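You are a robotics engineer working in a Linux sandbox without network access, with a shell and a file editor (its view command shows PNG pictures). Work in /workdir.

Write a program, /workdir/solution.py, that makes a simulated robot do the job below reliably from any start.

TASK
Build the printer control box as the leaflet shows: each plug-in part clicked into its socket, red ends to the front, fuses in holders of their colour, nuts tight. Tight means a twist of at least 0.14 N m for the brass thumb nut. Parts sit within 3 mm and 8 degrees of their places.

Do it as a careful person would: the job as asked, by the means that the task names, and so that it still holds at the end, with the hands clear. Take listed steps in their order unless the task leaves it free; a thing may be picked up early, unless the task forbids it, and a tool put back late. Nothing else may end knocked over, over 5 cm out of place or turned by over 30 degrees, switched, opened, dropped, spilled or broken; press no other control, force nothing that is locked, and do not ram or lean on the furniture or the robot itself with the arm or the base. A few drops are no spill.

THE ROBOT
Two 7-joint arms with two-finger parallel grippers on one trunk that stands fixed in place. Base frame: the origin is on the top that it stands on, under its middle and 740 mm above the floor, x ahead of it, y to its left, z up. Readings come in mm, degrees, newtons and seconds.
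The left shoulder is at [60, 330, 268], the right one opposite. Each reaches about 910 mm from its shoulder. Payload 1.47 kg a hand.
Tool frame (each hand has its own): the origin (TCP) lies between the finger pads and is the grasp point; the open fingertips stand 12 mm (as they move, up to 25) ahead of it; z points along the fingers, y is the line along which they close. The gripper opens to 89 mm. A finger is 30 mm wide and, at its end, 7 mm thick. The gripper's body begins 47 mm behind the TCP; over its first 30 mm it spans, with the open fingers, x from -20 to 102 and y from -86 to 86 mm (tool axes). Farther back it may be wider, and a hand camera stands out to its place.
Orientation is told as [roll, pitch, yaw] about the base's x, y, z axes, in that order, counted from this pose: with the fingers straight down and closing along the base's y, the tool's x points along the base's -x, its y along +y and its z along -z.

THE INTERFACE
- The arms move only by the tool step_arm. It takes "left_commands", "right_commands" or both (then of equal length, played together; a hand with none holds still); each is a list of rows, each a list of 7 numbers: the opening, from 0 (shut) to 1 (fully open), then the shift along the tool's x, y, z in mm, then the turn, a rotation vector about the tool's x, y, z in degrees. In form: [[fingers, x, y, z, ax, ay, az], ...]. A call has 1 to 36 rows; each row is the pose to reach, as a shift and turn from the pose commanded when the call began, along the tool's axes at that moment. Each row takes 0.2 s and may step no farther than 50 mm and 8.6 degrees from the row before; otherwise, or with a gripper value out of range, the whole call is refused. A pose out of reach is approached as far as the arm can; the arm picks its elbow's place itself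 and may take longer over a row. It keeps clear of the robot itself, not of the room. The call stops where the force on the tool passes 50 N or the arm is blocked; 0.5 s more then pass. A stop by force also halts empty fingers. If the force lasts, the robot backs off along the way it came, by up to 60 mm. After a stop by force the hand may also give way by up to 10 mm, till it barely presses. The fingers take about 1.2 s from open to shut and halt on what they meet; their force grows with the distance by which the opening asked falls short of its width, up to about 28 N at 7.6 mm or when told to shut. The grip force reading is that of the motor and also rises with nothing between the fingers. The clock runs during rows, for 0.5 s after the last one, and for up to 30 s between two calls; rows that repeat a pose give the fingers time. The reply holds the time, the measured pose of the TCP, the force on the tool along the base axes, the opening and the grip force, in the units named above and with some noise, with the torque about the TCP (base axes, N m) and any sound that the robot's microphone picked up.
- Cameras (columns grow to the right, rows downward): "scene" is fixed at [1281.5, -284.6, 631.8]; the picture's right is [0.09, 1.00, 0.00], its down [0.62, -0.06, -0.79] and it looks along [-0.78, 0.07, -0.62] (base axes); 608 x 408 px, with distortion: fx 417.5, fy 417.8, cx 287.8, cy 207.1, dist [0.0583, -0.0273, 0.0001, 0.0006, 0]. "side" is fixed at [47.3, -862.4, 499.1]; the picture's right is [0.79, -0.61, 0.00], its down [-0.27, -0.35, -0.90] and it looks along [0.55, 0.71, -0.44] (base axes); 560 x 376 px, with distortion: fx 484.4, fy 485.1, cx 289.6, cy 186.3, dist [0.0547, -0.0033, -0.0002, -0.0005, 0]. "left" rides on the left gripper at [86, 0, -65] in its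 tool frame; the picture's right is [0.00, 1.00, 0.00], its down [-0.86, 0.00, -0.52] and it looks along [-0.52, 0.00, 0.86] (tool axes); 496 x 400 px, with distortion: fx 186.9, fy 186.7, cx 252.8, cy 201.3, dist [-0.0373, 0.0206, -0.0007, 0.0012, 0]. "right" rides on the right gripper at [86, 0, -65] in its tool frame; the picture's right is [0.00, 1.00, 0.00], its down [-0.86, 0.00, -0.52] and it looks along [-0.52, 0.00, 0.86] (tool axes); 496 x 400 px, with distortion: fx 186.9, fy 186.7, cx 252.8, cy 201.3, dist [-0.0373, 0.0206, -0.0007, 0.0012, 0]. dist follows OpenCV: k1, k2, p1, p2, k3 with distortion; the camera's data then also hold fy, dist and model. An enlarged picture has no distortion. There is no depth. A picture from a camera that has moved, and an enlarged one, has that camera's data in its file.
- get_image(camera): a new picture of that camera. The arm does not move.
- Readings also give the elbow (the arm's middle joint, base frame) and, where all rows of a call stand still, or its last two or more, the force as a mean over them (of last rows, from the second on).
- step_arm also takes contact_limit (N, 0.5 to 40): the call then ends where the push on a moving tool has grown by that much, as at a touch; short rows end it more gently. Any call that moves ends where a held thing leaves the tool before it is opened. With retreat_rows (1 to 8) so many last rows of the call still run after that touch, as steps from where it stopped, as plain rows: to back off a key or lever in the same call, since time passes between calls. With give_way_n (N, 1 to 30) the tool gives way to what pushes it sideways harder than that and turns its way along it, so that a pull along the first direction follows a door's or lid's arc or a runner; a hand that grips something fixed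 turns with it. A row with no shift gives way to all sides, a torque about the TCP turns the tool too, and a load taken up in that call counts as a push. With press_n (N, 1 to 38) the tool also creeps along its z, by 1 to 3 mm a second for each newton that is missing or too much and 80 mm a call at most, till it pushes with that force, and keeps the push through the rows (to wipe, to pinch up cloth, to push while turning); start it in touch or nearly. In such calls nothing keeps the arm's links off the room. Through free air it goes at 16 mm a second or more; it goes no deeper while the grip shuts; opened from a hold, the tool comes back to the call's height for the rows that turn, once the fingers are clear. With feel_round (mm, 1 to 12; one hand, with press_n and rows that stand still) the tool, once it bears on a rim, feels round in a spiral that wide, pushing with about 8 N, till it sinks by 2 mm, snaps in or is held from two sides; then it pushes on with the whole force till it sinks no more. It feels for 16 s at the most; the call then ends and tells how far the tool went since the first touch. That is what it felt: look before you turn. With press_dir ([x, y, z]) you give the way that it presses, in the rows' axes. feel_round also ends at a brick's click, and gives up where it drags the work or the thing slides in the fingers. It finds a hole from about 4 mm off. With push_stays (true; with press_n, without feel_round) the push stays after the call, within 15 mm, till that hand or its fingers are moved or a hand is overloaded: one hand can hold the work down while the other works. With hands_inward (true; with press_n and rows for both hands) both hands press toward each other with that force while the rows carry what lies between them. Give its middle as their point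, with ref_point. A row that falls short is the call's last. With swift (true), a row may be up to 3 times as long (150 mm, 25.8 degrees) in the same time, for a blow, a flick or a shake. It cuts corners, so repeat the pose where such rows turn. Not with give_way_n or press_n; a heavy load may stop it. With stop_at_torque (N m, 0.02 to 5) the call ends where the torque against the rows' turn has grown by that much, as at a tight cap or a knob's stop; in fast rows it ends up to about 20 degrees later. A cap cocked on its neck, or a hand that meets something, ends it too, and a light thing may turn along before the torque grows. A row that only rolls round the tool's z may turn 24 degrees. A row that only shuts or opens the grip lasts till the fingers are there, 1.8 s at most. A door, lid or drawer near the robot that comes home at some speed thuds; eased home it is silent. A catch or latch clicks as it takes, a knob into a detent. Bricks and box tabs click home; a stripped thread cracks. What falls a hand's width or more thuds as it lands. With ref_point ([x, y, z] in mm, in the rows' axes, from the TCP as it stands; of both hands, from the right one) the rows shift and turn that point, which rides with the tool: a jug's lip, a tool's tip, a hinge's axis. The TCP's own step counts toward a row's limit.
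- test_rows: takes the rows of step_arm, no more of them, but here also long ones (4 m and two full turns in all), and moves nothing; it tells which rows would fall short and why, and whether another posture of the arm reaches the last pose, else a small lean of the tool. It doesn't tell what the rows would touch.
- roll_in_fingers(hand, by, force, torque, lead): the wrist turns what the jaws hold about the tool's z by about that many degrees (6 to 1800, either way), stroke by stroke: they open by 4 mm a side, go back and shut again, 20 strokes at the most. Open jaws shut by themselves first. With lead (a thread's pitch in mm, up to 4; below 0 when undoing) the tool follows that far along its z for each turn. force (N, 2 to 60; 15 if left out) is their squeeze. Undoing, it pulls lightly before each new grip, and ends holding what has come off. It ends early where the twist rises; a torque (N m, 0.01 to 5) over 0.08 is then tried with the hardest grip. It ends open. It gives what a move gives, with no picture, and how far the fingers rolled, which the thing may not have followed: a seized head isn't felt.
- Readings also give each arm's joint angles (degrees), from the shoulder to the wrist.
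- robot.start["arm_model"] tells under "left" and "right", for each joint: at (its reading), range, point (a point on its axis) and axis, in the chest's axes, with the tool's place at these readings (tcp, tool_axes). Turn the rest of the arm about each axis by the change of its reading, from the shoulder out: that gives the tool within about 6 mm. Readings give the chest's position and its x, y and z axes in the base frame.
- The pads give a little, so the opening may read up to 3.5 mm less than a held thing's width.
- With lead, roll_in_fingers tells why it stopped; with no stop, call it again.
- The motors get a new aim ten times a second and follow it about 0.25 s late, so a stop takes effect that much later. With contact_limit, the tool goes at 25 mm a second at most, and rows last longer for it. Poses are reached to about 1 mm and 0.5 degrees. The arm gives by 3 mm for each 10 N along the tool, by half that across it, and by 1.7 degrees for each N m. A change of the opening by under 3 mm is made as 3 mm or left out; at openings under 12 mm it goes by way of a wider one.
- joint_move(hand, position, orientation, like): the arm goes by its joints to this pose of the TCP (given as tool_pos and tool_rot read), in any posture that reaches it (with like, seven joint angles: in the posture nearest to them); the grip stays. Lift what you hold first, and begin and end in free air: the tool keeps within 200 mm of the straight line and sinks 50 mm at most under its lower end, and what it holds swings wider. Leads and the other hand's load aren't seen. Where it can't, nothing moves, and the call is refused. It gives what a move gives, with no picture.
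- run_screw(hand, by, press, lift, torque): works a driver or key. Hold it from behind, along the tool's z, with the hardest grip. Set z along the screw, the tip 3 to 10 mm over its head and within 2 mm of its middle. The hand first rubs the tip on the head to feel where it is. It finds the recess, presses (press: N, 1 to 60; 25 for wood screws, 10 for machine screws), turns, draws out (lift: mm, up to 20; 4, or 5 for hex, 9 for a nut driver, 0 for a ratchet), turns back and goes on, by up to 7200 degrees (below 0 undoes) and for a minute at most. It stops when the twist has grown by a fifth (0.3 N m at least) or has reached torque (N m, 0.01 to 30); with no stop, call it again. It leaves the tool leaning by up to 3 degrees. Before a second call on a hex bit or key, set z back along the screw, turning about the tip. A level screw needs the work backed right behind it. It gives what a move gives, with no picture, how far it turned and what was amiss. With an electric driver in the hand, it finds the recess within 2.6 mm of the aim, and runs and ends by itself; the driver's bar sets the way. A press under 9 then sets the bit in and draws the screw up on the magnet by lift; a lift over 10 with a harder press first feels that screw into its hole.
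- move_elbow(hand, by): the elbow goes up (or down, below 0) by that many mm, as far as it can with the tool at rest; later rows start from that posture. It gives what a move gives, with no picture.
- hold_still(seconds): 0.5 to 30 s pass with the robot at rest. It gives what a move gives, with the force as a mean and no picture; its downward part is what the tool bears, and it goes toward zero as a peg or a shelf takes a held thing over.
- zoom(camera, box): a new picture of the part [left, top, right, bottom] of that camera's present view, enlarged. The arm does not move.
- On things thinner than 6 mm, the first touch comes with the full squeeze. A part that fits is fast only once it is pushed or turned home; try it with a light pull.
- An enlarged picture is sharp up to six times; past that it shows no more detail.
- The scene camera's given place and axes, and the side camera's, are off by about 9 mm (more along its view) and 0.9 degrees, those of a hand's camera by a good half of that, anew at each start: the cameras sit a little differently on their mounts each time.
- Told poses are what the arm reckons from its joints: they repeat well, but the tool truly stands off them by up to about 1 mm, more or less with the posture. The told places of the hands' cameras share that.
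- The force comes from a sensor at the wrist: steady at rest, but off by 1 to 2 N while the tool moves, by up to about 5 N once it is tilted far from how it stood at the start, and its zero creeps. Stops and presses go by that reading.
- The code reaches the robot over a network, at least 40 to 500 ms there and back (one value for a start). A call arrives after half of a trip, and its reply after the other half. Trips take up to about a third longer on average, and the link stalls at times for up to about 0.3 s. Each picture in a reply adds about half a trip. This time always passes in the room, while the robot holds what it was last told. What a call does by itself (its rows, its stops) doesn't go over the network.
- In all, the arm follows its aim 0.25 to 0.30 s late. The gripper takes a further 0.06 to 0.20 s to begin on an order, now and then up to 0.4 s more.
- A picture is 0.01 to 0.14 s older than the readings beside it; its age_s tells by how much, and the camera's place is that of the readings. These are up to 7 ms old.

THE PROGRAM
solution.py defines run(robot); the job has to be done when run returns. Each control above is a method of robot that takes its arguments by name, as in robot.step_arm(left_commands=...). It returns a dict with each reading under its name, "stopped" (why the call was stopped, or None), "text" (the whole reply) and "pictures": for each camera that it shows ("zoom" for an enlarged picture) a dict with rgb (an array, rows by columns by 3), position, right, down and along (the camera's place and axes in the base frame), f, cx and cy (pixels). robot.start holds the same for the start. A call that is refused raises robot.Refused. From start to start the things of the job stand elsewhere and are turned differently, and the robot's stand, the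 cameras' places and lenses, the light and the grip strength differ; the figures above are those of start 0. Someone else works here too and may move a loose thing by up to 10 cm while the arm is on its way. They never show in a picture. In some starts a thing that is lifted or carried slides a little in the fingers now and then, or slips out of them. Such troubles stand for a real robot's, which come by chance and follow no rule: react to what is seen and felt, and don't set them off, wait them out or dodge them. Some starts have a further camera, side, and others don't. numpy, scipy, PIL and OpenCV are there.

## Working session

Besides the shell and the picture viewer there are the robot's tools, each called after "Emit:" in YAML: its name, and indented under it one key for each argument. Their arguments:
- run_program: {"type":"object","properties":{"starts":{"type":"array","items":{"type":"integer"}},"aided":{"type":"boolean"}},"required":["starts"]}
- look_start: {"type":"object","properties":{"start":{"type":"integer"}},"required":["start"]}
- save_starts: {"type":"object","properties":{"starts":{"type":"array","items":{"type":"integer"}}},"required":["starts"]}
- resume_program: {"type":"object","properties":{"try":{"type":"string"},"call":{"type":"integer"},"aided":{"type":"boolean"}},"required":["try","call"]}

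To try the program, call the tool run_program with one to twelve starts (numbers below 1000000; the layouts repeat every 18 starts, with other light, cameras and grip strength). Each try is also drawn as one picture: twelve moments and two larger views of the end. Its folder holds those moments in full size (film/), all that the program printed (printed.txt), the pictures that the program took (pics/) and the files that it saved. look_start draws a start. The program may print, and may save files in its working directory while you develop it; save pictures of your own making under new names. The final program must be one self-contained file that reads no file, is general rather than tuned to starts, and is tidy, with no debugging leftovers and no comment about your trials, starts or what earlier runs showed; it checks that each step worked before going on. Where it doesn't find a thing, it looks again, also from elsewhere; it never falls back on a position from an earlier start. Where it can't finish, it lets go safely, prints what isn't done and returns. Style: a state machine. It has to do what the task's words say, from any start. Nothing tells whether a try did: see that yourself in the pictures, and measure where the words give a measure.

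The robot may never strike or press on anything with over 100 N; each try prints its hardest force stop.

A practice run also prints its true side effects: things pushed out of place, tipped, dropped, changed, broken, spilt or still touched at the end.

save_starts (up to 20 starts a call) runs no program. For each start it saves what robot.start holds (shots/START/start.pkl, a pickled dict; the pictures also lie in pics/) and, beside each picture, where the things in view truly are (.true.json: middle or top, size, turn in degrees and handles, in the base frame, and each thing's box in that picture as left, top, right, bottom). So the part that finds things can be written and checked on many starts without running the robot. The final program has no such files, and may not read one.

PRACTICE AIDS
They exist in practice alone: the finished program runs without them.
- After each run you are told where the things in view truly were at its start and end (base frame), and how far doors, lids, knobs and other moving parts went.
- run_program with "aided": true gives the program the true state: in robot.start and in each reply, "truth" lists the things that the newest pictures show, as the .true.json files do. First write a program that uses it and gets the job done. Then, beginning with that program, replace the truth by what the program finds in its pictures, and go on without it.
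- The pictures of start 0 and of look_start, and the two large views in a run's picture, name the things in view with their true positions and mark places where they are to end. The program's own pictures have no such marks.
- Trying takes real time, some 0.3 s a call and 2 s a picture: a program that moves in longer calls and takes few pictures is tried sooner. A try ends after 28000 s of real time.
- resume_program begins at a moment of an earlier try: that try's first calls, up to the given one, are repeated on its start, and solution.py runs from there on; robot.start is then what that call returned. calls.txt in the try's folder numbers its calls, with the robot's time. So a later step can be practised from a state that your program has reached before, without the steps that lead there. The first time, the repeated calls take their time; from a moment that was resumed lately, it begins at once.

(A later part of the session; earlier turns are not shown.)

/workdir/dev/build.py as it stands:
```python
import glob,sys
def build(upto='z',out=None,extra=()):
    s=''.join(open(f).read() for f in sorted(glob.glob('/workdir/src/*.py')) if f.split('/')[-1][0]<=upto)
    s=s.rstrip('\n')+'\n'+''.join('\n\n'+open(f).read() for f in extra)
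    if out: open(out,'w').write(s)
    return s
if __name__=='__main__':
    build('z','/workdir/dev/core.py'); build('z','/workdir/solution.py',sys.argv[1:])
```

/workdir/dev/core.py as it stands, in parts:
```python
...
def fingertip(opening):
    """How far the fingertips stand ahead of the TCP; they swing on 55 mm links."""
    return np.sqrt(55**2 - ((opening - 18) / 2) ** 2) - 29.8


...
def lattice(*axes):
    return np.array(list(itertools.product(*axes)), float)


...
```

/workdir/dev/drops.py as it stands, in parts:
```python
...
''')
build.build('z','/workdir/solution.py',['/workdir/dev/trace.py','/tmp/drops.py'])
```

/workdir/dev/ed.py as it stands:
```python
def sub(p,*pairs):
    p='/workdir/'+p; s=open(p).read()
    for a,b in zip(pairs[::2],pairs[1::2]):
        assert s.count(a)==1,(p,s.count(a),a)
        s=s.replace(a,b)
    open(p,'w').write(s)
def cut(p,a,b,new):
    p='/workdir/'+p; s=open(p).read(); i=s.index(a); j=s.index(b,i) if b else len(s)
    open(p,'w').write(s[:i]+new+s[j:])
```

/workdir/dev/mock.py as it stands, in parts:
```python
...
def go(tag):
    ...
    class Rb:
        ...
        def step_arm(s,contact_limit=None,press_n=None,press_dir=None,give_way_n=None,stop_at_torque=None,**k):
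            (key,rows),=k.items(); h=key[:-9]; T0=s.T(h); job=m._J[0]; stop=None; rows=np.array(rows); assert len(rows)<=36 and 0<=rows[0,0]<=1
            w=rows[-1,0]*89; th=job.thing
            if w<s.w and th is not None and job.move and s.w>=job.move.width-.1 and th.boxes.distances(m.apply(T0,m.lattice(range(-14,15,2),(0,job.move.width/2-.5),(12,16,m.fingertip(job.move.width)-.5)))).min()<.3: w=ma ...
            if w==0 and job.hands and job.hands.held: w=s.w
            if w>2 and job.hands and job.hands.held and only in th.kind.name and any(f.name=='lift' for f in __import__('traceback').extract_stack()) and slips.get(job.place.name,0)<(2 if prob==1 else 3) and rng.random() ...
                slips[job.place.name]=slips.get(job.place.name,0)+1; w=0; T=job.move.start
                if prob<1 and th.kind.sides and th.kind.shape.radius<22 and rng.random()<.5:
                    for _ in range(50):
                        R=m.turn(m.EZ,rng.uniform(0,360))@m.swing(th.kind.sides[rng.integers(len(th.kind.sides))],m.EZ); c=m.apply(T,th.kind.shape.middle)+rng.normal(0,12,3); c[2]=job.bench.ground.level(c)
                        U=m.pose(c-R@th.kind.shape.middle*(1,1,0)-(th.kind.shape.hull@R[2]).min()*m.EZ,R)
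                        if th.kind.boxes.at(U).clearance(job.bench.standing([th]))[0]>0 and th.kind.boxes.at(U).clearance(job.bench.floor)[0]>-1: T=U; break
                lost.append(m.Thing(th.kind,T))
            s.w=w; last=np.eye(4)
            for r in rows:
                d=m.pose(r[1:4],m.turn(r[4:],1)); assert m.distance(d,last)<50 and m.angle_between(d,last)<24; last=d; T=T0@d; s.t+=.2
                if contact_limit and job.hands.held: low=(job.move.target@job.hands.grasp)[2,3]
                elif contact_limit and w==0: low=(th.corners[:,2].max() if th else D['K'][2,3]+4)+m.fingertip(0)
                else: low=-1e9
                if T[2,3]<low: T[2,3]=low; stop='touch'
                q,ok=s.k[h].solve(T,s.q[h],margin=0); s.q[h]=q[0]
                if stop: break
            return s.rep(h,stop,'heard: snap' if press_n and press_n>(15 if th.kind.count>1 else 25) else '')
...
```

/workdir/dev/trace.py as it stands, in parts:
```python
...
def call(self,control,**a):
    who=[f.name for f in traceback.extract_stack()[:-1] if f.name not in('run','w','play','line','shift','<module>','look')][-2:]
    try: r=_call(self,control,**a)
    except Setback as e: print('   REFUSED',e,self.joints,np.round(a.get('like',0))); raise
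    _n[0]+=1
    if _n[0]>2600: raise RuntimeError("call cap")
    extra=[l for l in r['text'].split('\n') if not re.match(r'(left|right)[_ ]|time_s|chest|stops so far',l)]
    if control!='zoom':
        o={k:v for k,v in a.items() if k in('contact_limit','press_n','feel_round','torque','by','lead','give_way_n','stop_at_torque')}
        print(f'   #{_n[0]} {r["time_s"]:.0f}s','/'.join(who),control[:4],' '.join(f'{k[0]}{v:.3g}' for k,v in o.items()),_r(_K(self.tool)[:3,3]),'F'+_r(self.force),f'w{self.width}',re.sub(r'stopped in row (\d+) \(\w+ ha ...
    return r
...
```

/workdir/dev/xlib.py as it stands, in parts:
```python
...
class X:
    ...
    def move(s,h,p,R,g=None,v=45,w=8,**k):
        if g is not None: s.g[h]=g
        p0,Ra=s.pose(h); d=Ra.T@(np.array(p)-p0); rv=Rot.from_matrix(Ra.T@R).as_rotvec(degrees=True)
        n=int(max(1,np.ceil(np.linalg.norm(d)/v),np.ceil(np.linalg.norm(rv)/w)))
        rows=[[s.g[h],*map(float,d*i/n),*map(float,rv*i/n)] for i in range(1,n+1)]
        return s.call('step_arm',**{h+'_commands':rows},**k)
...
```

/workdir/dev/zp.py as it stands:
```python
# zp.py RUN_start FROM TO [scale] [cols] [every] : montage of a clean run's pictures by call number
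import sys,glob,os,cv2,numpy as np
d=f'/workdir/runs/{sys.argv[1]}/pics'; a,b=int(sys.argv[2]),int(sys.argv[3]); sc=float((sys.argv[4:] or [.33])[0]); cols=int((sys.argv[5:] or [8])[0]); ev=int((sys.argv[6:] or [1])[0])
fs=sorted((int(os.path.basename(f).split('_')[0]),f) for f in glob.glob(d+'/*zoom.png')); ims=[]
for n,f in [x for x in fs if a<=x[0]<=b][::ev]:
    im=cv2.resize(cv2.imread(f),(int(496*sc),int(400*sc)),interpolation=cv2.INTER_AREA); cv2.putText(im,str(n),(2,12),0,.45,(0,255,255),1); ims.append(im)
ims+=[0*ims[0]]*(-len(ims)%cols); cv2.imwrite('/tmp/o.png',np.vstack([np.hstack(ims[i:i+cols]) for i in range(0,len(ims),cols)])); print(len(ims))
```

```bash
cd /workdir; sleep 240; tail -n +11 /tmp/mock_slip1.txt | cut -c1-300; for d in /tmp/mock/*:1:0.25; do echo $d $(grep -E "^[a-z]" $d/log.txt | grep -v "slipped\|no such part" | cut -c1-80 | tr '\n' '|'); done; grep -B9 -m1 "on nothing" /tmp/mock/10:1:0.25/log.txt | cut -c1-140
```

```text
L11:1:0.25: moves 76 slips 30 The control box is built. | END 3473.1511811114074 cpu 115.172447699 MB 269
L12:1:0.25: moves 70 slips 29 The control box is built. | END 3283.393991240141 cpu 130.361327823 MB 213
L13:1:0.25: moves 21 slips 8 h part is in view | driver 5: no such part is in view | driver 5: no such part is in view | driver 5: no such part is in view | driver 5: no such part is in view | driver 5: no such part is in view | driver 5: no such part is in view | driver 5: no such part is in view |
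L14:1:0.25: moves 45 slips 18  part is in view | red fuse: no such part is in view | red fuse: no such part is in view | red fuse: no such part is in view | red fuse: no such part is in view | red fuse: no such part is in view | red fuse: no such part is in view | red fuse: no such part is in view |
L15:1:0.25: moves 69 slips 28 The control box is built. | END 3150.20325681525 cpu 77.756846668 MB 219
/tmp/mock/0:1:0.25
/tmp/mock/10:1:0.25 driver 4: the fingers shut on nothing|
/tmp/mock/11:1:0.25
/tmp/mock/12:1:0.25
/tmp/mock/13:1:0.25 driver 5: the fingers shut on nothing|
/tmp/mock/14:1:0.25 red fuse: the fingers shut on nothing|
/tmp/mock/15:1:0.25
/tmp/mock/16:1:0.25
/tmp/mock/17:1:0.25
/tmp/mock/1:1:0.25
/tmp/mock/2:1:0.25
/tmp/mock/3:1:0.25 yellow fuse: the fingers shut on nothing|red fuse: the fingers shut on nothing|
/tmp/mock/4:1:0.25
/tmp/mock/6:1:0.25 yellow fuse: the fingers shut on nothing|
/tmp/mock/7:1:0.25 red fuse: the fingers shut on nothing|
/tmp/mock/8:1:0.25
/tmp/mock/9:1:0.25
  plan w13 open23 4/4 c3.9 -> (-143.3 -118.2 8.2) t94 y118
   #372 527s reach/set_opening step  (-211.1 -73.6 87.6) F(0.1 0.0 0.0) w22.9 
   #373 530s travel/swing_to join  (-198.3 -61.9 61.9) F(0.1 0.0 0.0) w22.9 
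   pic 144 refind
  refind True 1.05 d(0.0 0.0 0.0)(0.0 0.0 0.0) (-218.6 -82.7 9.1) t94 y50 err(-0.2 0.1 -0.3) tt95
   #375 533s grip/approach step c3.5 (-198.3 -62.0 44.3) F(0.1 0.0 0.0) w22.9 
   #376 535s grip/approach step c3.5 (-198.2 -62.1 32.9) F(0.1 0.0 0.0) w22.9 
   #377 536s grip/approach step c3.5 (-198.2 -62.1 29.9) F(0.1 0.0 0.0) w22.9 
   #378 537s grip/set_opening step  (-198.2 -62.1 29.9) F(0.1 0.0 0.0) w0.0 
driver 4: the fingers shut on nothing
```

```bash
cd /workdir; pkill -f dev/mock.py; PYTHONPATH=dev python3 - <<'EOF'
from ed import sub
sub('dev/mock.py','m.lattice(range(-14,15,2),(0,job.move.width/2-.5),(12,16,m.fingertip(job.move.width)-.5))','m.lattice(range(-15,16),(0,job.move.width/2-.5,.5-job.move.width/2),m.fingertip(job.move.width)-np.arange(0,20))')
sub('dev/trace.py','_n[0]>2600','_n[0]>3200')
EOF
python3 dev/build.py dev/trace.py; (OMP_NUM_THREADS=1 python3 dev/mock.py $(for n in 3 6 10 13 14 17 16 7; do echo $n:1:0.25; done) 2:2:0.25 8:2:0.25 17:2:0.25 13:2:0.25 2:0:1:fuse 12:0:1:fuse > /tmp/mock_slip2.txt 2>&1 &) ; sleep 575; cut -c1-300 /tmp/mock_slip2.txt
```

```text
L3:1:0.25: moves 72 slips 29 The control box is built. | END 3337.6754069377716 cpu 158.868438735 MB 188
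L6:1:0.25: moves 74 slips 29 The control box is built. | END 3352.77211525309 cpu 91.543843434 MB 179
L10:1:0.25: moves 65 slips 23 driver 5: there is no clear way | The control box is built. | END 2991.744099752824 cpu 107.089888471 MB 212
L13:1:0.25: moves 67 slips 26 The control box is built. | END 3110.827429821331 cpu 121.691638435 MB 223
L14:1:0.25: moves 66 slips 27 The control box is built. | END 2995.8126833433066 cpu 76.468972049 MB 208
L17:1:0.25: moves 78 slips 31 The control box is built. | END 3556.472296546798 cpu 128.036578144 MB 264
L16:1:0.25: moves 72 slips 27 The control box is built. | END 3296.291892182815 cpu 106.56553443 MB 222
```

```bash
sleep 400; tail -n +7 /tmp/mock_slip2.txt | cut -c1-300
```

```text
L16:1:0.25: moves 72 slips 27 The control box is built. | END 3296.291892182815 cpu 106.56553443 MB 222
L7:1:0.25: moves 76 slips 29 The control box is built. | END 3480.877398864182 cpu 168.462083803 MB 214
L2:2:0.25: moves 83 slips 32 The control box is built. | END 3770.2548950419678 cpu 126.760470374 MB 255
L8:2:0.25: moves 75 slips 29 The control box is built. | END 3422.3793311400473 cpu 149.309666469 MB 222
```

```bash
cd /workdir; while pgrep -f dev/mock.py >/dev/null; do sleep 5; [ $((++i)) -gt 100 ] && break; done; tail -n 4 /tmp/mock_slip2.txt | cut -c1-200; awk '/^== /{p=$2" "$3} p~/fuse/&&/^==|  plan |^[a-z]/' /tmp/mock/2:0:1:fuse/log.txt | cut -c1-100; python3 dev/build.py && python3 dev/lint.py && md5sum solution.py && rm -rf /tmp/src_033 && cp -r src /tmp/src_033
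```

```text
L17:2:0.25: moves 75 slips 28 The control box is built. | END 3464.2548646744635 cpu 120.726414897 MB 213
L13:2:0.25: moves 81 slips 32 The control box is built. | END 3703.796001950352 cpu 174.266083842 MB 219
L2:0:1:fuse: moves 42 slips 4 The control box is built. | END 2015.2896336315384 cpu 63.301949882 MB 215
L12:0:1:fuse: moves 40 slips 4 The control box is built. | END 1935.0108779766942 cpu 66.207551871 MB 212
== yellow fuse call 770 t 1212 cpu 47
  plan w19 open29 9/10 c4.4 -> (-140.0 -110.0 0.0) t0 y-111
yellow fuse: the part has slipped out of the fingers
== yellow fuse call 813 t 1264 cpu 48
  plan w6 open16 24/25 c4.8 -> (-140.0 -110.0 0.0) t0 y149
yellow fuse: the part has slipped out of the fingers
== yellow fuse call 841 t 1303 cpu 49
  plan w6 open16 46/45 c9.3 -> (-140.0 -110.0 0.0) t0 y-151
  plan w6 open16 0/0 c1.6 -> yellow fuse
== red fuse call 898 t 1393 cpu 50
  plan w6 open16 0/0 c3.3 -> red fuse
red fuse: the part has slipped out of the fingers
== red fuse call 941 t 1445 cpu 51
  plan w19 open29 0/0 c6.6 -> red fuse
red fuse: the part has slipped out of the fingers
== red fuse call 969 t 1482 cpu 51
  plan w19 open29 10/10 c16.3 -> red fuse
2516 lines; >120: 0 >130: 0 >140: 0 max 120 triple blanks 0
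d886b843035e65873de8e705d3812227  solution.py
```

Emit:
run_program:
  starts: [5402,5400,5401,5404,5406,5409,5415,5416,5417,5403,5408,5411]
  aided: false

```text
start 5402: the program ran to its end; ended at 702 s after 835 calls; force stops 0; side effects: none; picture: runs/033_start5402/film.png
truly, at the start (base frame, mm): green mainboard middle [737.0, 224.0, 25.0], turned -169.0 degrees; cable grommet middle [606.0, 214.0, 17.0], turned 3.0 degrees; cable grommet middle [614.0, 120.0, 0.0], turned -8.0 degrees; control box lid middle [295.0, 138.0, 27.0], turned -169.0 degrees; stepper driver middle [888.0, 353.0, 8.0], turned 16.0 degrees; stepper driver middle [739.0, 323.0, 13.0], turned 126.0 degrees; stepper driver middle [717.0, 438.0, 13.0], turned 42.0 degrees; stepper driver middle [687.0, 336.0, 13.0], turned -117.0 degrees; stepper driver middle [570.0, 380.0, 13.0], turned 86.0 degrees; terminal block middle [848.0, 452.0, 12.0], turned -174.0 degrees; terminal block middle [649.0, 428.0, 12.0], turned 68.0 degrees; terminal block middle [504.0, 380.0, 12.0], turned 144.0 degrees; red fuse middle [371.0, 326.0, 16.0], turned -169.0 degrees; yellow fuse middle [322.0, 316.0, 16.0], turned -169.0 degrees; wifi module middle [177.0, 346.0, 14.0], turned 123.0 degrees; blue relay middle [183.0, 209.0, 13.0], turned -142.0 degrees
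truly, at the end (base frame, mm): green mainboard middle [562.0, 283.0, 58.0], turned -158.0 degrees; cable grommet middle [606.0, 214.0, 17.0], turned 3.0 degrees; cable grommet middle [614.0, 120.0, 0.0], turned -8.0 degrees; control box lid middle [295.0, 138.0, 27.0], turned -169.0 degrees; stepper driver middle [888.0, 353.0, 8.0], turned 16.0 degrees; stepper driver middle [739.0, 323.0, 13.0], turned 126.0 degrees; stepper driver middle [717.0, 438.0, 13.0], turned 42.0 degrees; stepper driver middle [687.0, 336.0, 13.0], turned -117.0 degrees; stepper driver middle [570.0, 380.0, 13.0], turned 86.0 degrees; terminal block middle [848.0, 452.0, 12.0], turned -174.0 degrees; terminal block middle [649.0, 428.0, 12.0], turned 68.0 degrees; terminal block middle [504.0, 380.0, 12.0], turned 144.0 degrees; red fuse middle [371.0, 326.0, 16.0], turned -169.0 degrees; yellow fuse middle [322.0, 316.0, 16.0], turned -169.0 degrees; wifi module middle [177.0, 346.0, 14.0], turned 123.0 degrees; blue relay middle [183.0, 209.0, 13.0], turned -142.0 degrees
mainboard: the arm did not get there: stopped (left hand): the held thing left the tool; the commanded pose is now the measured one
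mainboard: no such part is in view
mainboard: no such part is in view
mainboard: no such part is in view
mainboard: no such part is in view
mainboard: no such part is in view
mainboard: the part is not where it was seen
mainboard: no such part is in view
mainboard: no such part is in view
mainboard: no such part is in view
mainboard: no such part is in view
mainboard: no such part is in view
Not done: mainboard, driver 1, driver 2, driver 3, driver 4, driver 5, relay, wifi, terminal 1, terminal 2, terminal 3, yellow fuse, red fuse, grommet 1, grommet 2, lid, nut 1, nut 2, fan, guard.

start 5400: the program ran to its end; ended at 2446 s after 1121 calls; force stops 0; side effects: none; picture: runs/033_start5400/film.png
truly, at the start (base frame, mm): green mainboard middle [332.0, -96.0, 25.0], turned -2.0 degrees; cable grommet middle [464.0, -117.0, 17.0], turned 2.0 degrees; cable grommet middle [496.0, -316.0, 17.0], turned 134.0 degrees; control box lid middle [782.0, -116.0, 28.0], turned -2.0 degrees; stepper driver middle [198.0, -90.0, 14.0], turned 69.0 degrees; stepper driver middle [262.0, -249.0, 14.0], turned 11.0 degrees; stepper driver middle [260.0, -345.0, 2.0], turned 137.0 degrees; stepper driver middle [562.0, -306.0, 14.0], turned 90.0 degrees; stepper driver middle [390.0, -199.0, 17.0], turned -2.0 degrees; terminal block middle [175.0, -200.0, 12.0], turned -14.0 degrees; terminal block middle [353.0, -320.0, 12.0], turned -44.0 degrees; terminal block middle [360.0, -201.0, 12.0], turned 61.0 degrees; red fuse middle [665.0, -281.0, 16.0], turned -2.0 degrees; yellow fuse middle [715.0, -283.0, 16.0], turned -2.0 degrees; wifi module middle [748.0, -332.0, 15.0], turned 45.0 degrees; blue relay middle [914.0, -277.0, 4.0], turned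 -97.0 degrees
truly, at the end (base frame, mm): green mainboard middle [533.0, -210.0, 27.0], turned -3.0 degrees; cable grommet middle [444.0, -218.0, 41.0], turned -3.0 degrees; cable grommet middle [622.0, -202.0, 41.0], turned 177.0 degrees; control box lid middle [533.0, -209.0, 44.0], turned -3.0 degrees; stepper driver middle [557.0, -185.0, 29.0], turned -3.0 degrees; stepper driver middle [534.0, -184.0, 29.0], turned -3.0 degrees; stepper driver middle [580.0, -186.0, 29.0], turned -3.0 degrees; stepper driver middle [511.0, -182.0, 29.0], turned -3.0 degrees; stepper driver middle [488.0, -181.0, 29.0], turned -3.0 degrees; terminal block middle [488.0, -241.0, 29.0], turned -3.0 degrees; terminal block middle [512.0, -243.0, 29.0], turned -3.0 degrees; terminal block middle [536.0, -244.0, 29.0], turned -3.0 degrees; red fuse middle [560.0, -243.0, 28.0], turned -3.0 degrees; yellow fuse middle [579.0, -244.0, 28.0], turned -3.0 degrees; wifi module middle [487.0, -211.0, 27.0], turned -3.0 degrees; blue relay middle [577.0, -216.0, 29.0], turned 177.0 degrees
terminal 3: the part is not where it was seen
The control box is built.

start 5401: the program ran to its end; ended at 2336 s after 1223 calls; force stops 0; side effects: none; picture: runs/033_start5401/film.png
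truly, at the start (base frame, mm): green mainboard middle [346.0, -116.0, 29.0], turned -9.0 degrees; cable grommet middle [500.0, -79.0, 21.0], turned 46.0 degrees; cable grommet middle [478.0, -157.0, 21.0], turned -45.0 degrees; control box lid middle [790.0, -185.0, 32.0], turned -9.0 degrees; stepper driver middle [206.0, -291.0, 18.0], turned 141.0 degrees; stepper driver middle [176.0, -181.0, 18.0], turned -94.0 degrees; stepper driver middle [129.0, -215.0, 6.0], turned 81.0 degrees; stepper driver middle [346.0, -217.0, 21.0], turned -9.0 degrees; stepper driver middle [408.0, -234.0, 18.0], turned -31.0 degrees; terminal block middle [204.0, -96.0, 16.0], turned -16.0 degrees; terminal block middle [414.0, -340.0, 16.0], turned -105.0 degrees; terminal block middle [339.0, -316.0, 16.0], turned 163.0 degrees; red fuse middle [577.0, -340.0, 13.0], turned 42.0 degrees; yellow fuse middle [705.0, -344.0, 20.0], turned -9.0 degrees; wifi module middle [856.0, -474.0, 7.0], turned 56.0 degrees; blue relay middle [808.0, -411.0, 18.0], turned -71.0 degrees
truly, at the end (base frame, mm): green mainboard middle [532.0, -251.0, 31.0], turned -9.0 degrees; cable grommet middle [622.0, -252.0, 45.0], turned -9.0 degrees; cable grommet middle [442.0, -248.0, 45.0], turned -9.0 degrees; control box lid middle [533.0, -249.0, 48.0], turned -9.0 degrees; stepper driver middle [513.0, -221.0, 33.0], turned -9.0 degrees; stepper driver middle [558.0, -228.0, 33.0], turned -9.0 degrees; stepper driver middle [581.0, -231.0, 33.0], turned -9.0 degrees; stepper driver middle [490.0, -217.0, 33.0], turned -9.0 degrees; stepper driver middle [536.0, -224.0, 33.0], turned -9.0 degrees; terminal block middle [508.0, -280.0, 33.0], turned -9.0 degrees; terminal block middle [484.0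, -277.0, 33.0], turned -9.0 degrees; terminal block middle [531.0, -284.0, 33.0], turned -9.0 degrees; red fuse middle [555.0, -286.0, 32.0], turned -9.0 degrees; yellow fuse middle [574.0, -289.0, 32.0], turned -9.0 degrees; wifi module middle [486.0, -246.0, 31.0], turned -9.0 degrees; blue relay middle [575.0, -260.0, 33.0], turned 171.0 degrees
relay: the part is not seen under the hand
relay: the part is not where it was seen
The control box is built.

start 5404: the program ran to its end; ended at 2689 s after 1252 calls; force stops 0; side effects: none; picture: runs/033_start5404/film.png
truly, at the start (base frame, mm): green mainboard middle [349.0, -110.0, 28.0], turned -5.0 degrees; cable grommet middle [518.0, -80.0, 20.0], turned 123.0 degrees; cable grommet middle [552.0, -347.0, 20.0], turned 175.0 degrees; control box lid middle [850.0, -104.0, 30.0], turned -101.0 degrees; stepper driver middle [265.0, -303.0, 16.0], turned -54.0 degrees; stepper driver middle [239.0, -251.0, 16.0], turned -110.0 degrees; stepper driver middle [245.0, -361.0, 4.0], turned 156.0 degrees; stepper driver middle [420.0, -293.0, 16.0], turned -154.0 degrees; stepper driver middle [376.0, -254.0, 16.0], turned -122.0 degrees; terminal block middle [164.0, -232.0, 3.0], turned 163.0 degrees; terminal block middle [341.0, -280.0, 19.0], turned -5.0 degrees; terminal block middle [466.0, -304.0, 15.0], turned 49.0 degrees; red fuse middle [675.0, -306.0, 19.0], turned -5.0 degrees; yellow fuse middle [725.0, -310.0, 19.0], turned -5.0 degrees; wifi module middle [900.0, -255.0, 18.0], turned -80.0 degrees; blue relay middle [850.0, -243.0, 16.0], turned -35.0 degrees
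truly, at the end (base frame, mm): green mainboard middle [547.0, -230.0, 30.0], turned -5.0 degrees; cable grommet middle [457.0, -236.0, 44.0], turned 175.0 degrees; cable grommet middle [635.0, -225.0, 44.0], turned 175.0 degrees; control box lid middle [547.0, -230.0, 46.0], turned 175.0 degrees; stepper driver middle [526.0, -202.0, 32.0], turned -5.0 degrees; stepper driver middle [503.0, -200.0, 32.0], turned -5.0 degrees; stepper driver middle [572.0, -206.0, 32.0], turned -5.0 degrees; stepper driver middle [549.0, -204.0, 32.0], turned -5.0 degrees; stepper driver middle [595.0, -207.0, 32.0], turned -5.0 degrees; terminal block middle [549.0, -264.0, 31.0], turned -4.0 degrees; terminal block middle [501.0, -260.0, 31.0], turned -5.0 degrees; terminal block middle [525.0, -262.0, 31.0], turned -5.0 degrees; red fuse middle [573.0, -264.0, 31.0], turned -5.0 degrees; yellow fuse middle [592.0, -265.0, 31.0], turned -5.0 degrees; wifi module middle [501.0, -230.0, 30.0], turned -5.0 degrees; blue relay middle [590.0, -237.0, 32.0], turned 175.0 degrees
driver 1: the part is not seen under the hand
driver 2: the arm did not get there: stopped (right hand): the held thing left the tool; the commanded pose is now the measured one
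driver 5: the part is not where it was seen
driver 5: the part is not where it was seen
grommet 1: the arm could not rise: stopped in row 2 (right hand): the held thing left the tool; the commanded pose is now the measured one
The control box is built.

start 5406: the program ran to its end; ended at 2204 s after 1197 calls; force stops 0; side effects: none; picture: runs/033_start5406/film.png
truly, at the start (base frame, mm): green mainboard middle [352.0, -162.0, 29.0], turned -12.0 degrees; cable grommet middle [483.0, -174.0, 21.0], turned -12.0 degrees; cable grommet middle [543.0, -221.0, 21.0], turned -49.0 degrees; control box lid middle [879.0, -217.0, 31.0], turned 59.0 degrees; stepper driver middle [226.0, -346.0, 18.0], turned 59.0 degrees; stepper driver middle [258.0, -165.0, 18.0], turned 174.0 degrees; stepper driver middle [300.0, -230.0, 18.0], turned -84.0 degrees; stepper driver middle [353.0, -284.0, 18.0], turned -55.0 degrees; stepper driver middle [428.0, -374.0, 18.0], turned -152.0 degrees; terminal block middle [233.0, -248.0, 16.0], turned -98.0 degrees; terminal block middle [344.0, -367.0, 16.0], turned 91.0 degrees; terminal block middle [493.0, -377.0, 16.0], turned -11.0 degrees; red fuse middle [650.0, -399.0, 20.0], turned -12.0 degrees; yellow fuse middle [704.0, -385.0, 13.0], turned 68.0 degrees; wifi module middle [718.0, -505.0, 6.0], turned 99.0 degrees; blue relay middle [856.0, -437.0, 18.0], turned 65.0 degrees
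truly, at the end (base frame, mm): green mainboard middle [532.0, -308.0, 31.0], turned -12.0 degrees; cable grommet middle [443.0, -300.0, 45.0], turned -12.0 degrees; cable grommet middle [621.0, -315.0, 45.0], turned -13.0 degrees; control box lid middle [532.0, -307.0, 48.0], turned -12.0 degrees; stepper driver middle [515.0, -277.0, 33.0], turned -12.0 degrees; stepper driver middle [582.0, -291.0, 33.0], turned -12.0 degrees; stepper driver middle [560.0, -286.0, 33.0], turned -12.0 degrees; stepper driver middle [538.0, -281.0, 33.0], turned -12.0 degrees; stepper driver middle [493.0, -272.0, 33.0], turned -12.0 degrees; terminal block middle [506.0, -336.0, 33.0], turned -12.0 degrees; terminal block middle [530.0, -341.0, 33.0], turned -12.0 degrees; terminal block middle [483.0, -331.0, 33.0], turned -13.0 degrees; red fuse middle [554.0, -344.0, 32.0], turned -12.0 degrees; yellow fuse middle [572.0, -348.0, 32.0], turned -12.0 degrees; wifi module middle [486.0, -301.0, 31.0], turned -12.0 degrees; blue relay middle [574.0, -320.0, 33.0], turned 168.0 degrees
driver 4: the part has slipped out of the fingers
driver 5: the part is not seen under the hand
driver 5: the part is not where it was seen
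The control box is built.

start 5409: the program ran to its end; ended at 2325 s after 1113 calls; force stops 0; side effects: none; picture: runs/033_start5409/film.png
truly, at the start (base frame, mm): green mainboard middle [353.0, -97.0, 25.0], turned -4.0 degrees; cable grommet middle [496.0, -132.0, 17.0], turned 21.0 degrees; cable grommet middle [708.0, -148.0, 17.0], turned 13.0 degrees; control box lid middle [878.0, -68.0, 22.0], turned -5.0 degrees; stepper driver middle [217.0, -207.0, 14.0], turned 15.0 degrees; stepper driver middle [250.0, -147.0, 14.0], turned -16.0 degrees; stepper driver middle [251.0, -336.0, 2.0], turned 2.0 degrees; stepper driver middle [390.0, -230.0, 14.0], turned -68.0 degrees; stepper driver middle [427.0, -255.0, 14.0], turned 113.0 degrees; terminal block middle [187.0, -268.0, 13.0], turned -44.0 degrees; terminal block middle [381.0, -368.0, 1.0], turned -111.0 degrees; terminal block middle [439.0, -301.0, 13.0], turned -124.0 degrees; red fuse middle [679.0, -293.0, 16.0], turned -4.0 degrees; yellow fuse middle [729.0, -297.0, 16.0], turned -4.0 degrees; wifi module middle [835.0, -390.0, 3.0], turned 8.0 degrees; blue relay middle [873.0, -396.0, 2.0], turned 60.0 degrees
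truly, at the end (base frame, mm): green mainboard middle [550.0, -218.0, 27.0], turned -5.0 degrees; cable grommet middle [460.0, -223.0, 41.0], turned -5.0 degrees; cable grommet middle [639.0, -214.0, 41.0], turned -5.0 degrees; control box lid middle [550.0, -218.0, 44.0], turned -5.0 degrees; stepper driver middle [552.0, -192.0, 29.0], turned -5.0 degrees; stepper driver middle [575.0, -194.0, 29.0], turned -5.0 degrees; stepper driver middle [598.0, -195.0, 29.0], turned -5.0 degrees; stepper driver middle [529.0, -190.0, 29.0], turned -5.0 degrees; stepper driver middle [506.0, -188.0, 29.0], turned -5.0 degrees; terminal block middle [552.0, -252.0, 29.0], turned -5.0 degrees; terminal block middle [528.0, -250.0, 29.0], turned -5.0 degrees; terminal block middle [504.0, -248.0, 29.0], turned -5.0 degrees; red fuse middle [576.0, -252.0, 28.0], turned -5.0 degrees; yellow fuse middle [595.0, -253.0, 28.0], turned -5.0 degrees; wifi module middle [503.0, -217.0, 27.0], turned -5.0 degrees; blue relay middle [593.0, -225.0, 29.0], turned 175.0 degrees
The control box is built.

start 5415: the program ran to its end; ended at 1446 s after 982 calls; force stops 0; side effects: cb driver2 on the floor; picture: runs/033_start5415/film.png
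truly, at the start (base frame, mm): green mainboard middle [334.0, -116.0, 23.0], turned -8.0 degrees; cable grommet middle [672.0, -103.0, 15.0], turned -48.0 degrees; cable grommet middle [452.0, -150.0, 15.0], turned -103.0 degrees; control box lid middle [879.0, -168.0, 20.0], turned -92.0 degrees; stepper driver middle [175.0, -288.0, 12.0], turned 37.0 degrees; stepper driver middle [173.0, -138.0, 12.0], turned 41.0 degrees; stepper driver middle [239.0, -359.0, 0.0], turned 118.0 degrees; stepper driver middle [419.0, -326.0, 12.0], turned -152.0 degrees; stepper driver middle [381.0, -224.0, 15.0], turned -8.0 degrees; terminal block middle [292.0, -254.0, 11.0], turned -83.0 degrees; terminal block middle [301.0, -346.0, 10.0], turned -177.0 degrees; terminal block middle [362.0, -292.0, 15.0], turned -8.0 degrees; red fuse middle [647.0, -333.0, 14.0], turned -8.0 degrees; yellow fuse middle [696.0, -340.0, 14.0], turned -8.0 degrees; wifi module middle [822.0, -387.0, 13.0], turned -24.0 degrees; blue relay middle [785.0, -439.0, 0.0], turned 39.0 degrees
truly, at the end (base frame, mm): green mainboard middle [523.0, -250.0, 25.0], turned -8.0 degrees; cable grommet middle [672.0, -103.0, 15.0], turned -48.0 degrees; cable grommet middle [452.0, -150.0, 15.0], turned -103.0 degrees; control box lid middle [879.0, -168.0, 20.0], turned -92.0 degrees; stepper driver middle [527.0, -224.0, 27.0], turned -8.0 degrees; stepper driver middle [44.0, -1441.0, -738.0], turned -129.0 degrees; stepper driver middle [550.0, -227.0, 27.0], turned -8.0 degrees; stepper driver middle [504.0, -221.0, 27.0], turned -8.0 degrees; stepper driver middle [481.0, -217.0, 27.0], turned -8.0 degrees; terminal block middle [292.0, -254.0, 11.0], turned -83.0 degrees; terminal block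 middle [301.0, -346.0, 10.0], turned -177.0 degrees; terminal block middle [363.0, -292.0, 15.0], turned -8.0 degrees; red fuse middle [649.0, -333.0, 14.0], turned -8.0 degrees; yellow fuse middle [696.0, -340.0, 14.0], turned -8.0 degrees; wifi module middle [822.0, -387.0, 13.0], turned -24.0 degrees; blue relay middle [785.0, -439.0, 0.0], turned 39.0 degrees
driver 2: the arm did not get there: stopped (right hand): the held thing left the tool; the commanded pose is now the measured one
driver 2: the part met something above the board
driver 4: the fingers shut on nothing
driver 4: the arm could not come down: stopped in row 3 (right hand): the held thing left the tool; the commanded pose is now the measured one
driver 4: the part is not where it was seen
driver 5: no such part is in view
driver 5: the part is not where it was seen
driver 5: no such part is in view
driver 5: the part is not where it was seen
driver 5: the part is not where it was seen
driver 5: the part is not where it was seen
driver 5: no such part is in view
driver 5: the part is not where it was seen
driver 5: the part is not where it was seen
driver 5: the part is not where it was seen
driver 5: no such part is in view
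driver 5: the part is not seen under the hand
Not done: driver 5, relay, wifi, terminal 1, terminal 2, terminal 3, yellow fuse, red fuse, grommet 1, grommet 2, lid, nut 1, nut 2, fan, guard.

start 5416: the program ran to its end; ended at 2293 s after 1236 calls; force stops 0; side effects: none; picture: runs/033_start5416/film.png
truly, at the start (base frame, mm): green mainboard middle [364.0, -137.0, 25.0], turned -15.0 degrees; cable grommet middle [429.0, -364.0, 16.0], turned 71.0 degrees; cable grommet middle [559.0, -188.0, 16.0], turned -131.0 degrees; control box lid middle [799.0, -253.0, 27.0], turned -15.0 degrees; stepper driver middle [212.0, -306.0, 13.0], turned -75.0 degrees; stepper driver middle [182.0, -191.0, 13.0], turned 1.0 degrees; stepper driver middle [264.0, -235.0, 13.0], turned -78.0 degrees; stepper driver middle [354.0, -238.0, 17.0], turned -15.0 degrees; stepper driver middle [470.0, -363.0, 13.0], turned 161.0 degrees; terminal block middle [150.0, -247.0, 0.0], turned -106.0 degrees; terminal block middle [371.0, -399.0, 1.0], turned 163.0 degrees; terminal block middle [394.0, -320.0, 12.0], turned 54.0 degrees; red fuse middle [624.0, -393.0, 8.0], turned 123.0 degrees; yellow fuse middle [697.0, -402.0, 16.0], turned -15.0 degrees; wifi module middle [801.0, -524.0, 2.0], turned 23.0 degrees; blue relay middle [876.0, -386.0, 13.0], turned 63.0 degrees
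truly, at the end (base frame, mm): green mainboard middle [535.0, -291.0, 27.0], turned -15.0 degrees; cable grommet middle [624.0, -303.0, 40.0], turned 164.0 degrees; cable grommet middle [447.0, -280.0, 40.0], turned 165.0 degrees; control box lid middle [536.0, -291.0, 43.0], turned -15.0 degrees; stepper driver middle [520.0, -259.0, 29.0], turned -15.0 degrees; stepper driver middle [587.0, -277.0, 29.0], turned -15.0 degrees; stepper driver middle [565.0, -271.0, 29.0], turned -15.0 degrees; stepper driver middle [498.0, -253.0, 29.0], turned -15.0 degrees; stepper driver middle [543.0, -265.0, 29.0], turned -16.0 degrees; terminal block middle [531.0, -324.0, 28.0], turned -15.0 degrees; terminal block middle [508.0, -318.0, 28.0], turned -15.0 degrees; terminal block middle [485.0, -312.0, 28.0], turned -16.0 degrees; red fuse middle [555.0, -329.0, 28.0], turned -15.0 degrees; yellow fuse middle [573.0, -333.0, 28.0], turned -15.0 degrees; wifi module middle [490.0, -282.0, 26.0], turned -15.0 degrees; blue relay middle [577.0, -305.0, 29.0], turned 165.0 degrees
driver 4: the part has turned too far in the fingers
terminal 1: the arm did not get there: stopped (right hand): the held thing left the tool; the commanded pose is now the measured one
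lid: the arm could not rise: stopped in row 1 (right hand): the held thing left the tool; the commanded pose is now the measured one
The control box is built.

start 5417: the program ran to its end; ended at 2134 s after 1168 calls; force stops 0; side effects: none; picture: runs/033_start5417/film.png
truly, at the start (base frame, mm): green mainboard middle [747.0, 220.0, 29.0], turned -170.0 degrees; cable grommet middle [605.0, 214.0, 21.0], turned 114.0 degrees; cable grommet middle [444.0, 358.0, 21.0], turned 171.0 degrees; control box lid middle [253.0, 135.0, 31.0], turned 173.0 degrees; stepper driver middle [767.0, 484.0, 7.0], turned 134.0 degrees; stepper driver middle [818.0, 380.0, 17.0], turned -137.0 degrees; stepper driver middle [900.0, 278.0, 17.0], turned -23.0 degrees; stepper driver middle [661.0, 298.0, 17.0], turned 29.0 degrees; stepper driver middle [686.0, 355.0, 17.0], turned 108.0 degrees; terminal block middle [738.0, 478.0, 4.0], turned -32.0 degrees; terminal block middle [670.0, 438.0, 16.0], turned -39.0 degrees; terminal block middle [690.0, 401.0, 16.0], turned -155.0 degrees; red fuse middle [398.0, 311.0, 12.0], turned -156.0 degrees; yellow fuse middle [333.0, 316.0, 20.0], turned -170.0 degrees; wifi module middle [165.0, 294.0, 18.0], turned 71.0 degrees; blue relay middle [253.0, 310.0, 17.0], turned 160.0 degrees
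truly, at the end (base frame, mm): green mainboard middle [527.0, 286.0, 31.0], turned -170.0 degrees; cable grommet middle [612.0, 314.0, 45.0], turned -170.0 degrees; cable grommet middle [442.0, 259.0, 45.0], turned -170.0 degrees; control box lid middle [527.0, 286.0, 47.0], turned -170.0 degrees; stepper driver middle [486.0, 252.0, 33.0], turned -170.0 degrees; stepper driver middle [577.0, 268.0, 33.0], turned -170.0 degrees; stepper driver middle [509.0, 256.0, 33.0], turned -170.0 degrees; stepper driver middle [554.0, 264.0, 33.0], turned -170.0 degrees; stepper driver middle [531.0, 260.0, 33.0], turned -170.0 degrees; terminal block middle [516.0, 318.0, 32.0], turned -170.0 degrees; terminal block middle [540.0, 322.0, 32.0], turned -170.0 degrees; terminal block middle [563.0, 327.0, 32.0], turned -170.0 degrees; red fuse middle [493.0, 312.0, 32.0], turned 10.0 degrees; yellow fuse middle [474.0, 309.0, 32.0], turned -170.0 degrees; wifi module middle [571.0, 297.0, 30.0], turned -170.0 degrees; blue relay middle [483.0, 282.0, 33.0], turned 10.0 degrees
guard: joint_move was refused: it found no way there; nothing moved
The control box is built.

start 5403: the program ran to its end; ended at 2622 s after 1235 calls; force stops 0; side effects: none; picture: runs/033_start5403/film.png
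truly, at the start (base frame, mm): green mainboard middle [360.0, -85.0, 26.0], turned 0.0 degrees; cable grommet middle [504.0, -46.0, 18.0], turned 130.0 degrees; cable grommet middle [521.0, -291.0, 18.0], turned 18.0 degrees; control box lid middle [810.0, -87.0, 28.0], turned 0.0 degrees; stepper driver middle [184.0, -207.0, 5.0], turned 173.0 degrees; stepper driver middle [199.0, -268.0, 14.0], turned 47.0 degrees; stepper driver middle [226.0, -89.0, 14.0], turned 165.0 degrees; stepper driver middle [440.0, -226.0, 14.0], turned 75.0 degrees; stepper driver middle [421.0, -186.0, 18.0], turned 0.0 degrees; terminal block middle [270.0, -220.0, 13.0], turned -163.0 degrees; terminal block middle [682.0, -308.0, 13.0], turned -44.0 degrees; terminal block middle [408.0, -282.0, 13.0], turned -137.0 degrees; red fuse middle [649.0, -271.0, 10.0], turned 46.0 degrees; yellow fuse middle [749.0, -257.0, 17.0], turned 0.0 degrees; wifi module middle [914.0, -186.0, 16.0], turned 153.0 degrees; blue relay middle [886.0, -338.0, 4.0], turned 73.0 degrees
truly, at the end (base frame, mm): green mainboard middle [564.0, -192.0, 28.0], turned -1.0 degrees; cable grommet middle [476.0, -203.0, 42.0], turned 180.0 degrees; cable grommet middle [653.0, -180.0, 42.0], turned 0.0 degrees; control box lid middle [565.0, -191.0, 44.0], turned 0.0 degrees; stepper driver middle [588.0, -165.0, 30.0], turned -1.0 degrees; stepper driver middle [565.0, -165.0, 30.0], turned -1.0 degrees; stepper driver middle [542.0, -165.0, 30.0], turned -1.0 degrees; stepper driver middle [611.0, -165.0, 30.0], turned -1.0 degrees; stepper driver middle [519.0, -164.0, 30.0], turned -1.0 degrees; terminal block middle [545.0, -225.0, 29.0], turned -1.0 degrees; terminal block middle [521.0,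 -224.0, 29.0], turned -1.0 degrees; terminal block middle [569.0, -225.0, 29.0], turned -1.0 degrees; red fuse middle [593.0, -223.0, 30.0], turned 179.0 degrees; yellow fuse middle [612.0, -223.0, 29.0], turned -1.0 degrees; wifi module middle [518.0, -194.0, 28.0], turned -1.0 degrees; blue relay middle [608.0, -195.0, 30.0], turned -1.0 degrees
driver 2: the part is not seen under the hand
driver 5: the part is not where it was seen
terminal 2: the arm did not get there: stopped (right hand): the held thing left the tool; the commanded pose is now the measured one
The control box is built.

start 5408: the program ran to its end; ended at 2278 s after 1174 calls; force stops 0; side effects: none; picture: runs/033_start5408/film.png
truly, at the start (base frame, mm): green mainboard middle [765.0, 229.0, 28.0], turned -167.0 degrees; cable grommet middle [599.0, 143.0, 20.0], turned -41.0 degrees; cable grommet middle [514.0, 382.0, 20.0], turned -78.0 degrees; control box lid middle [328.0, 125.0, 30.0], turned -167.0 degrees; stepper driver middle [806.0, 326.0, 16.0], turned 144.0 degrees; stepper driver middle [775.0, 494.0, 4.0], turned -123.0 degrees; stepper driver middle [763.0, 444.0, 16.0], turned -100.0 degrees; stepper driver middle [673.0, 305.0, 16.0], turned -57.0 degrees; stepper driver middle [703.0, 377.0, 16.0], turned 57.0 degrees; terminal block middle [919.0, 355.0, 3.0], turned -43.0 degrees; terminal block middle [700.0, 420.0, 15.0], turned -136.0 degrees; terminal block middle [656.0, 367.0, 15.0], turned 112.0 degrees; red fuse middle [395.0, 316.0, 19.0], turned -167.0 degrees; yellow fuse middle [347.0, 305.0, 19.0], turned -167.0 degrees; wifi module middle [236.0, 299.0, 17.0], turned 36.0 degrees; blue relay middle [147.0, 167.0, 4.0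], turned 145.0 degrees
truly, at the end (base frame, mm): green mainboard middle [542.0, 284.0, 30.0], turned -167.0 degrees; cable grommet middle [458.0, 252.0, 44.0], turned 13.0 degrees; cable grommet middle [625.0, 316.0, 44.0], turned -167.0 degrees; control box lid middle [542.0, 283.0, 46.0], turned -167.0 degrees; stepper driver middle [548.0, 258.0, 32.0], turned -166.0 degrees; stepper driver middle [526.0, 253.0, 32.0], turned -167.0 degrees; stepper driver middle [593.0, 269.0, 32.0], turned -166.0 degrees; stepper driver middle [504.0, 248.0, 32.0], turned -167.0 degrees; stepper driver middle [571.0, 264.0, 32.0], turned -166.0 degrees; terminal block middle [529.0, 316.0, 31.0], turned -167.0 degrees; terminal block middle [553.0, 321.0, 31.0], turned -166.0 degrees; terminal block middle [576.0, 327.0, 31.0], turned -166.0 degrees; red fuse middle [507.0, 308.0, 31.0], turned -166.0 degrees; yellow fuse middle [488.0, 303.0, 31.0], turned -167.0 degrees; wifi module middle [586.0, 298.0, 29.0], turned -166.0 degrees; blue relay middle [499.0, 277.0, 32.0], turned -167.0 degrees
driver 1: the pose is out of reach
driver 4: the part met something above the board
The control box is built.

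start 5411: the program ran to its end; ended at 2339 s after 1211 calls; force stops 0; side effects: none; picture: runs/033_start5411/film.png
truly, at the start (base frame, mm): green mainboard middle [337.0, -122.0, 24.0], turned -12.0 degrees; cable grommet middle [585.0, -85.0, 5.0], turned 171.0 degrees; cable grommet middle [485.0, -180.0, 16.0], turned -117.0 degrees; control box lid middle [778.0, -216.0, 27.0], turned -12.0 degrees; stepper driver middle [282.0, -329.0, 13.0], turned -120.0 degrees; stepper driver middle [200.0, -224.0, 13.0], turned 98.0 degrees; stepper driver middle [186.0, -258.0, 13.0], turned 67.0 degrees; stepper driver middle [498.0, -348.0, 13.0], turned -48.0 degrees; stepper driver middle [395.0, -288.0, 13.0], turned -91.0 degrees; terminal block middle [122.0, -245.0, 1.0], turned 80.0 degrees; terminal block middle [407.0, -347.0, 11.0], turned 19.0 degrees; terminal block middle [447.0, -329.0, 11.0], turned 72.0 degrees; red fuse middle [635.0, -359.0, 15.0], turned -12.0 degrees; yellow fuse middle [684.0, -370.0, 15.0], turned -12.0 degrees; wifi module middle [809.0, -339.0, 14.0], turned -13.0 degrees; blue relay middle [831.0, -483.0, 1.0], turned -35.0 degrees
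truly, at the end (base frame, mm): green mainboard middle [516.0, -267.0, 26.0], turned -12.0 degrees; cable grommet middle [606.0, -274.0, 40.0], turned 168.0 degrees; cable grommet middle [427.0, -260.0, 40.0], turned 168.0 degrees; control box lid middle [517.0, -267.0, 43.0], turned -12.0 degrees; stepper driver middle [522.0, -241.0, 28.0], turned -12.0 degrees; stepper driver middle [567.0, -251.0, 28.0], turned -12.0 degrees; stepper driver middle [477.0, -231.0, 28.0], turned -12.0 degrees; stepper driver middle [544.0, -246.0, 28.0], turned -12.0 degrees; stepper driver middle [499.0, -236.0, 28.0], turned -12.0 degrees; terminal block middle [514.0, -301.0, 28.0], turned -12.0 degrees; terminal block middle [490.0, -296.0, 28.0], turned -12.0 degrees; terminal block middle [467.0, -291.0, 28.0], turned -12.0 degrees; red fuse middle [538.0, -303.0, 27.0], turned -12.0 degrees; yellow fuse middle [556.0, -307.0, 27.0], turned -12.0 degrees; wifi module middle [470.0, -260.0, 26.0], turned -12.0 degrees; blue relay middle [558.0, -279.0, 28.0], turned 168.0 degrees
driver 2: the fingers met something 28 mm above their grasp
driver 3: the part is not seen under the hand
driver 5: the part is not where it was seen
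The control box is built.
```

```bash
cd /workdir; python3 dev/zp.py 033_start5402 75 112 0.4 7; cp /tmp/o.png /tmp/o1.png; ls runs/033_start5402/pics | grep png | sort -n | tr -d '_zom.png' | sed -n '40,90p' | tr '\n' ' '; cat runs/033_start5402/pics/100_zoom.json; sed -n '60,90p' runs/033_start5402/calls.txt | tr '\n' ';'
```

```text
14
066 067 068 069 070 071 074 075 076 077 078 079 080 083 085 088 091 095 104 112 113 114 115 116 117 120 121 122 123 124 125 127 128 129 130 131 132 133 136 137 138 139 140 141 144 145 146 147 148 149 150 60 60.7 s zoom;61 60.9 s zoom;62 63.3 s joint_move;63 63.4 s zoom;64 63.7 s zoom;65 64.0 s zoom;66 64.2 s zoom;67 64.4 s zoom;68 64.7 s zoom;69 64.9 s zoom;70 96.4 s joint_move;71 96.6 s zoom;72 99.3 s joint_move;73 99.5 s zoom;74 104.5 s joint_move;75 104.7 s zoom;76 110.6 s joint_move;77 110.8 s zoom;78 118.1 s step_arm;79 122.1 s joint_move;80 122.3 s zoom;81 124.6 s step_arm;82 126.5 s step_arm;83 128.1 s step_arm;84 129.4 s step_arm;85 130.5 s step_arm;86 132.0 s step_arm;87 132.2 s zoom;88 135.0 s step_arm;89 137.2 s joint_move;90 138.5 s step_arm;cat: runs/033_start5402/pics/100_zoom.json: No such file or directory
```

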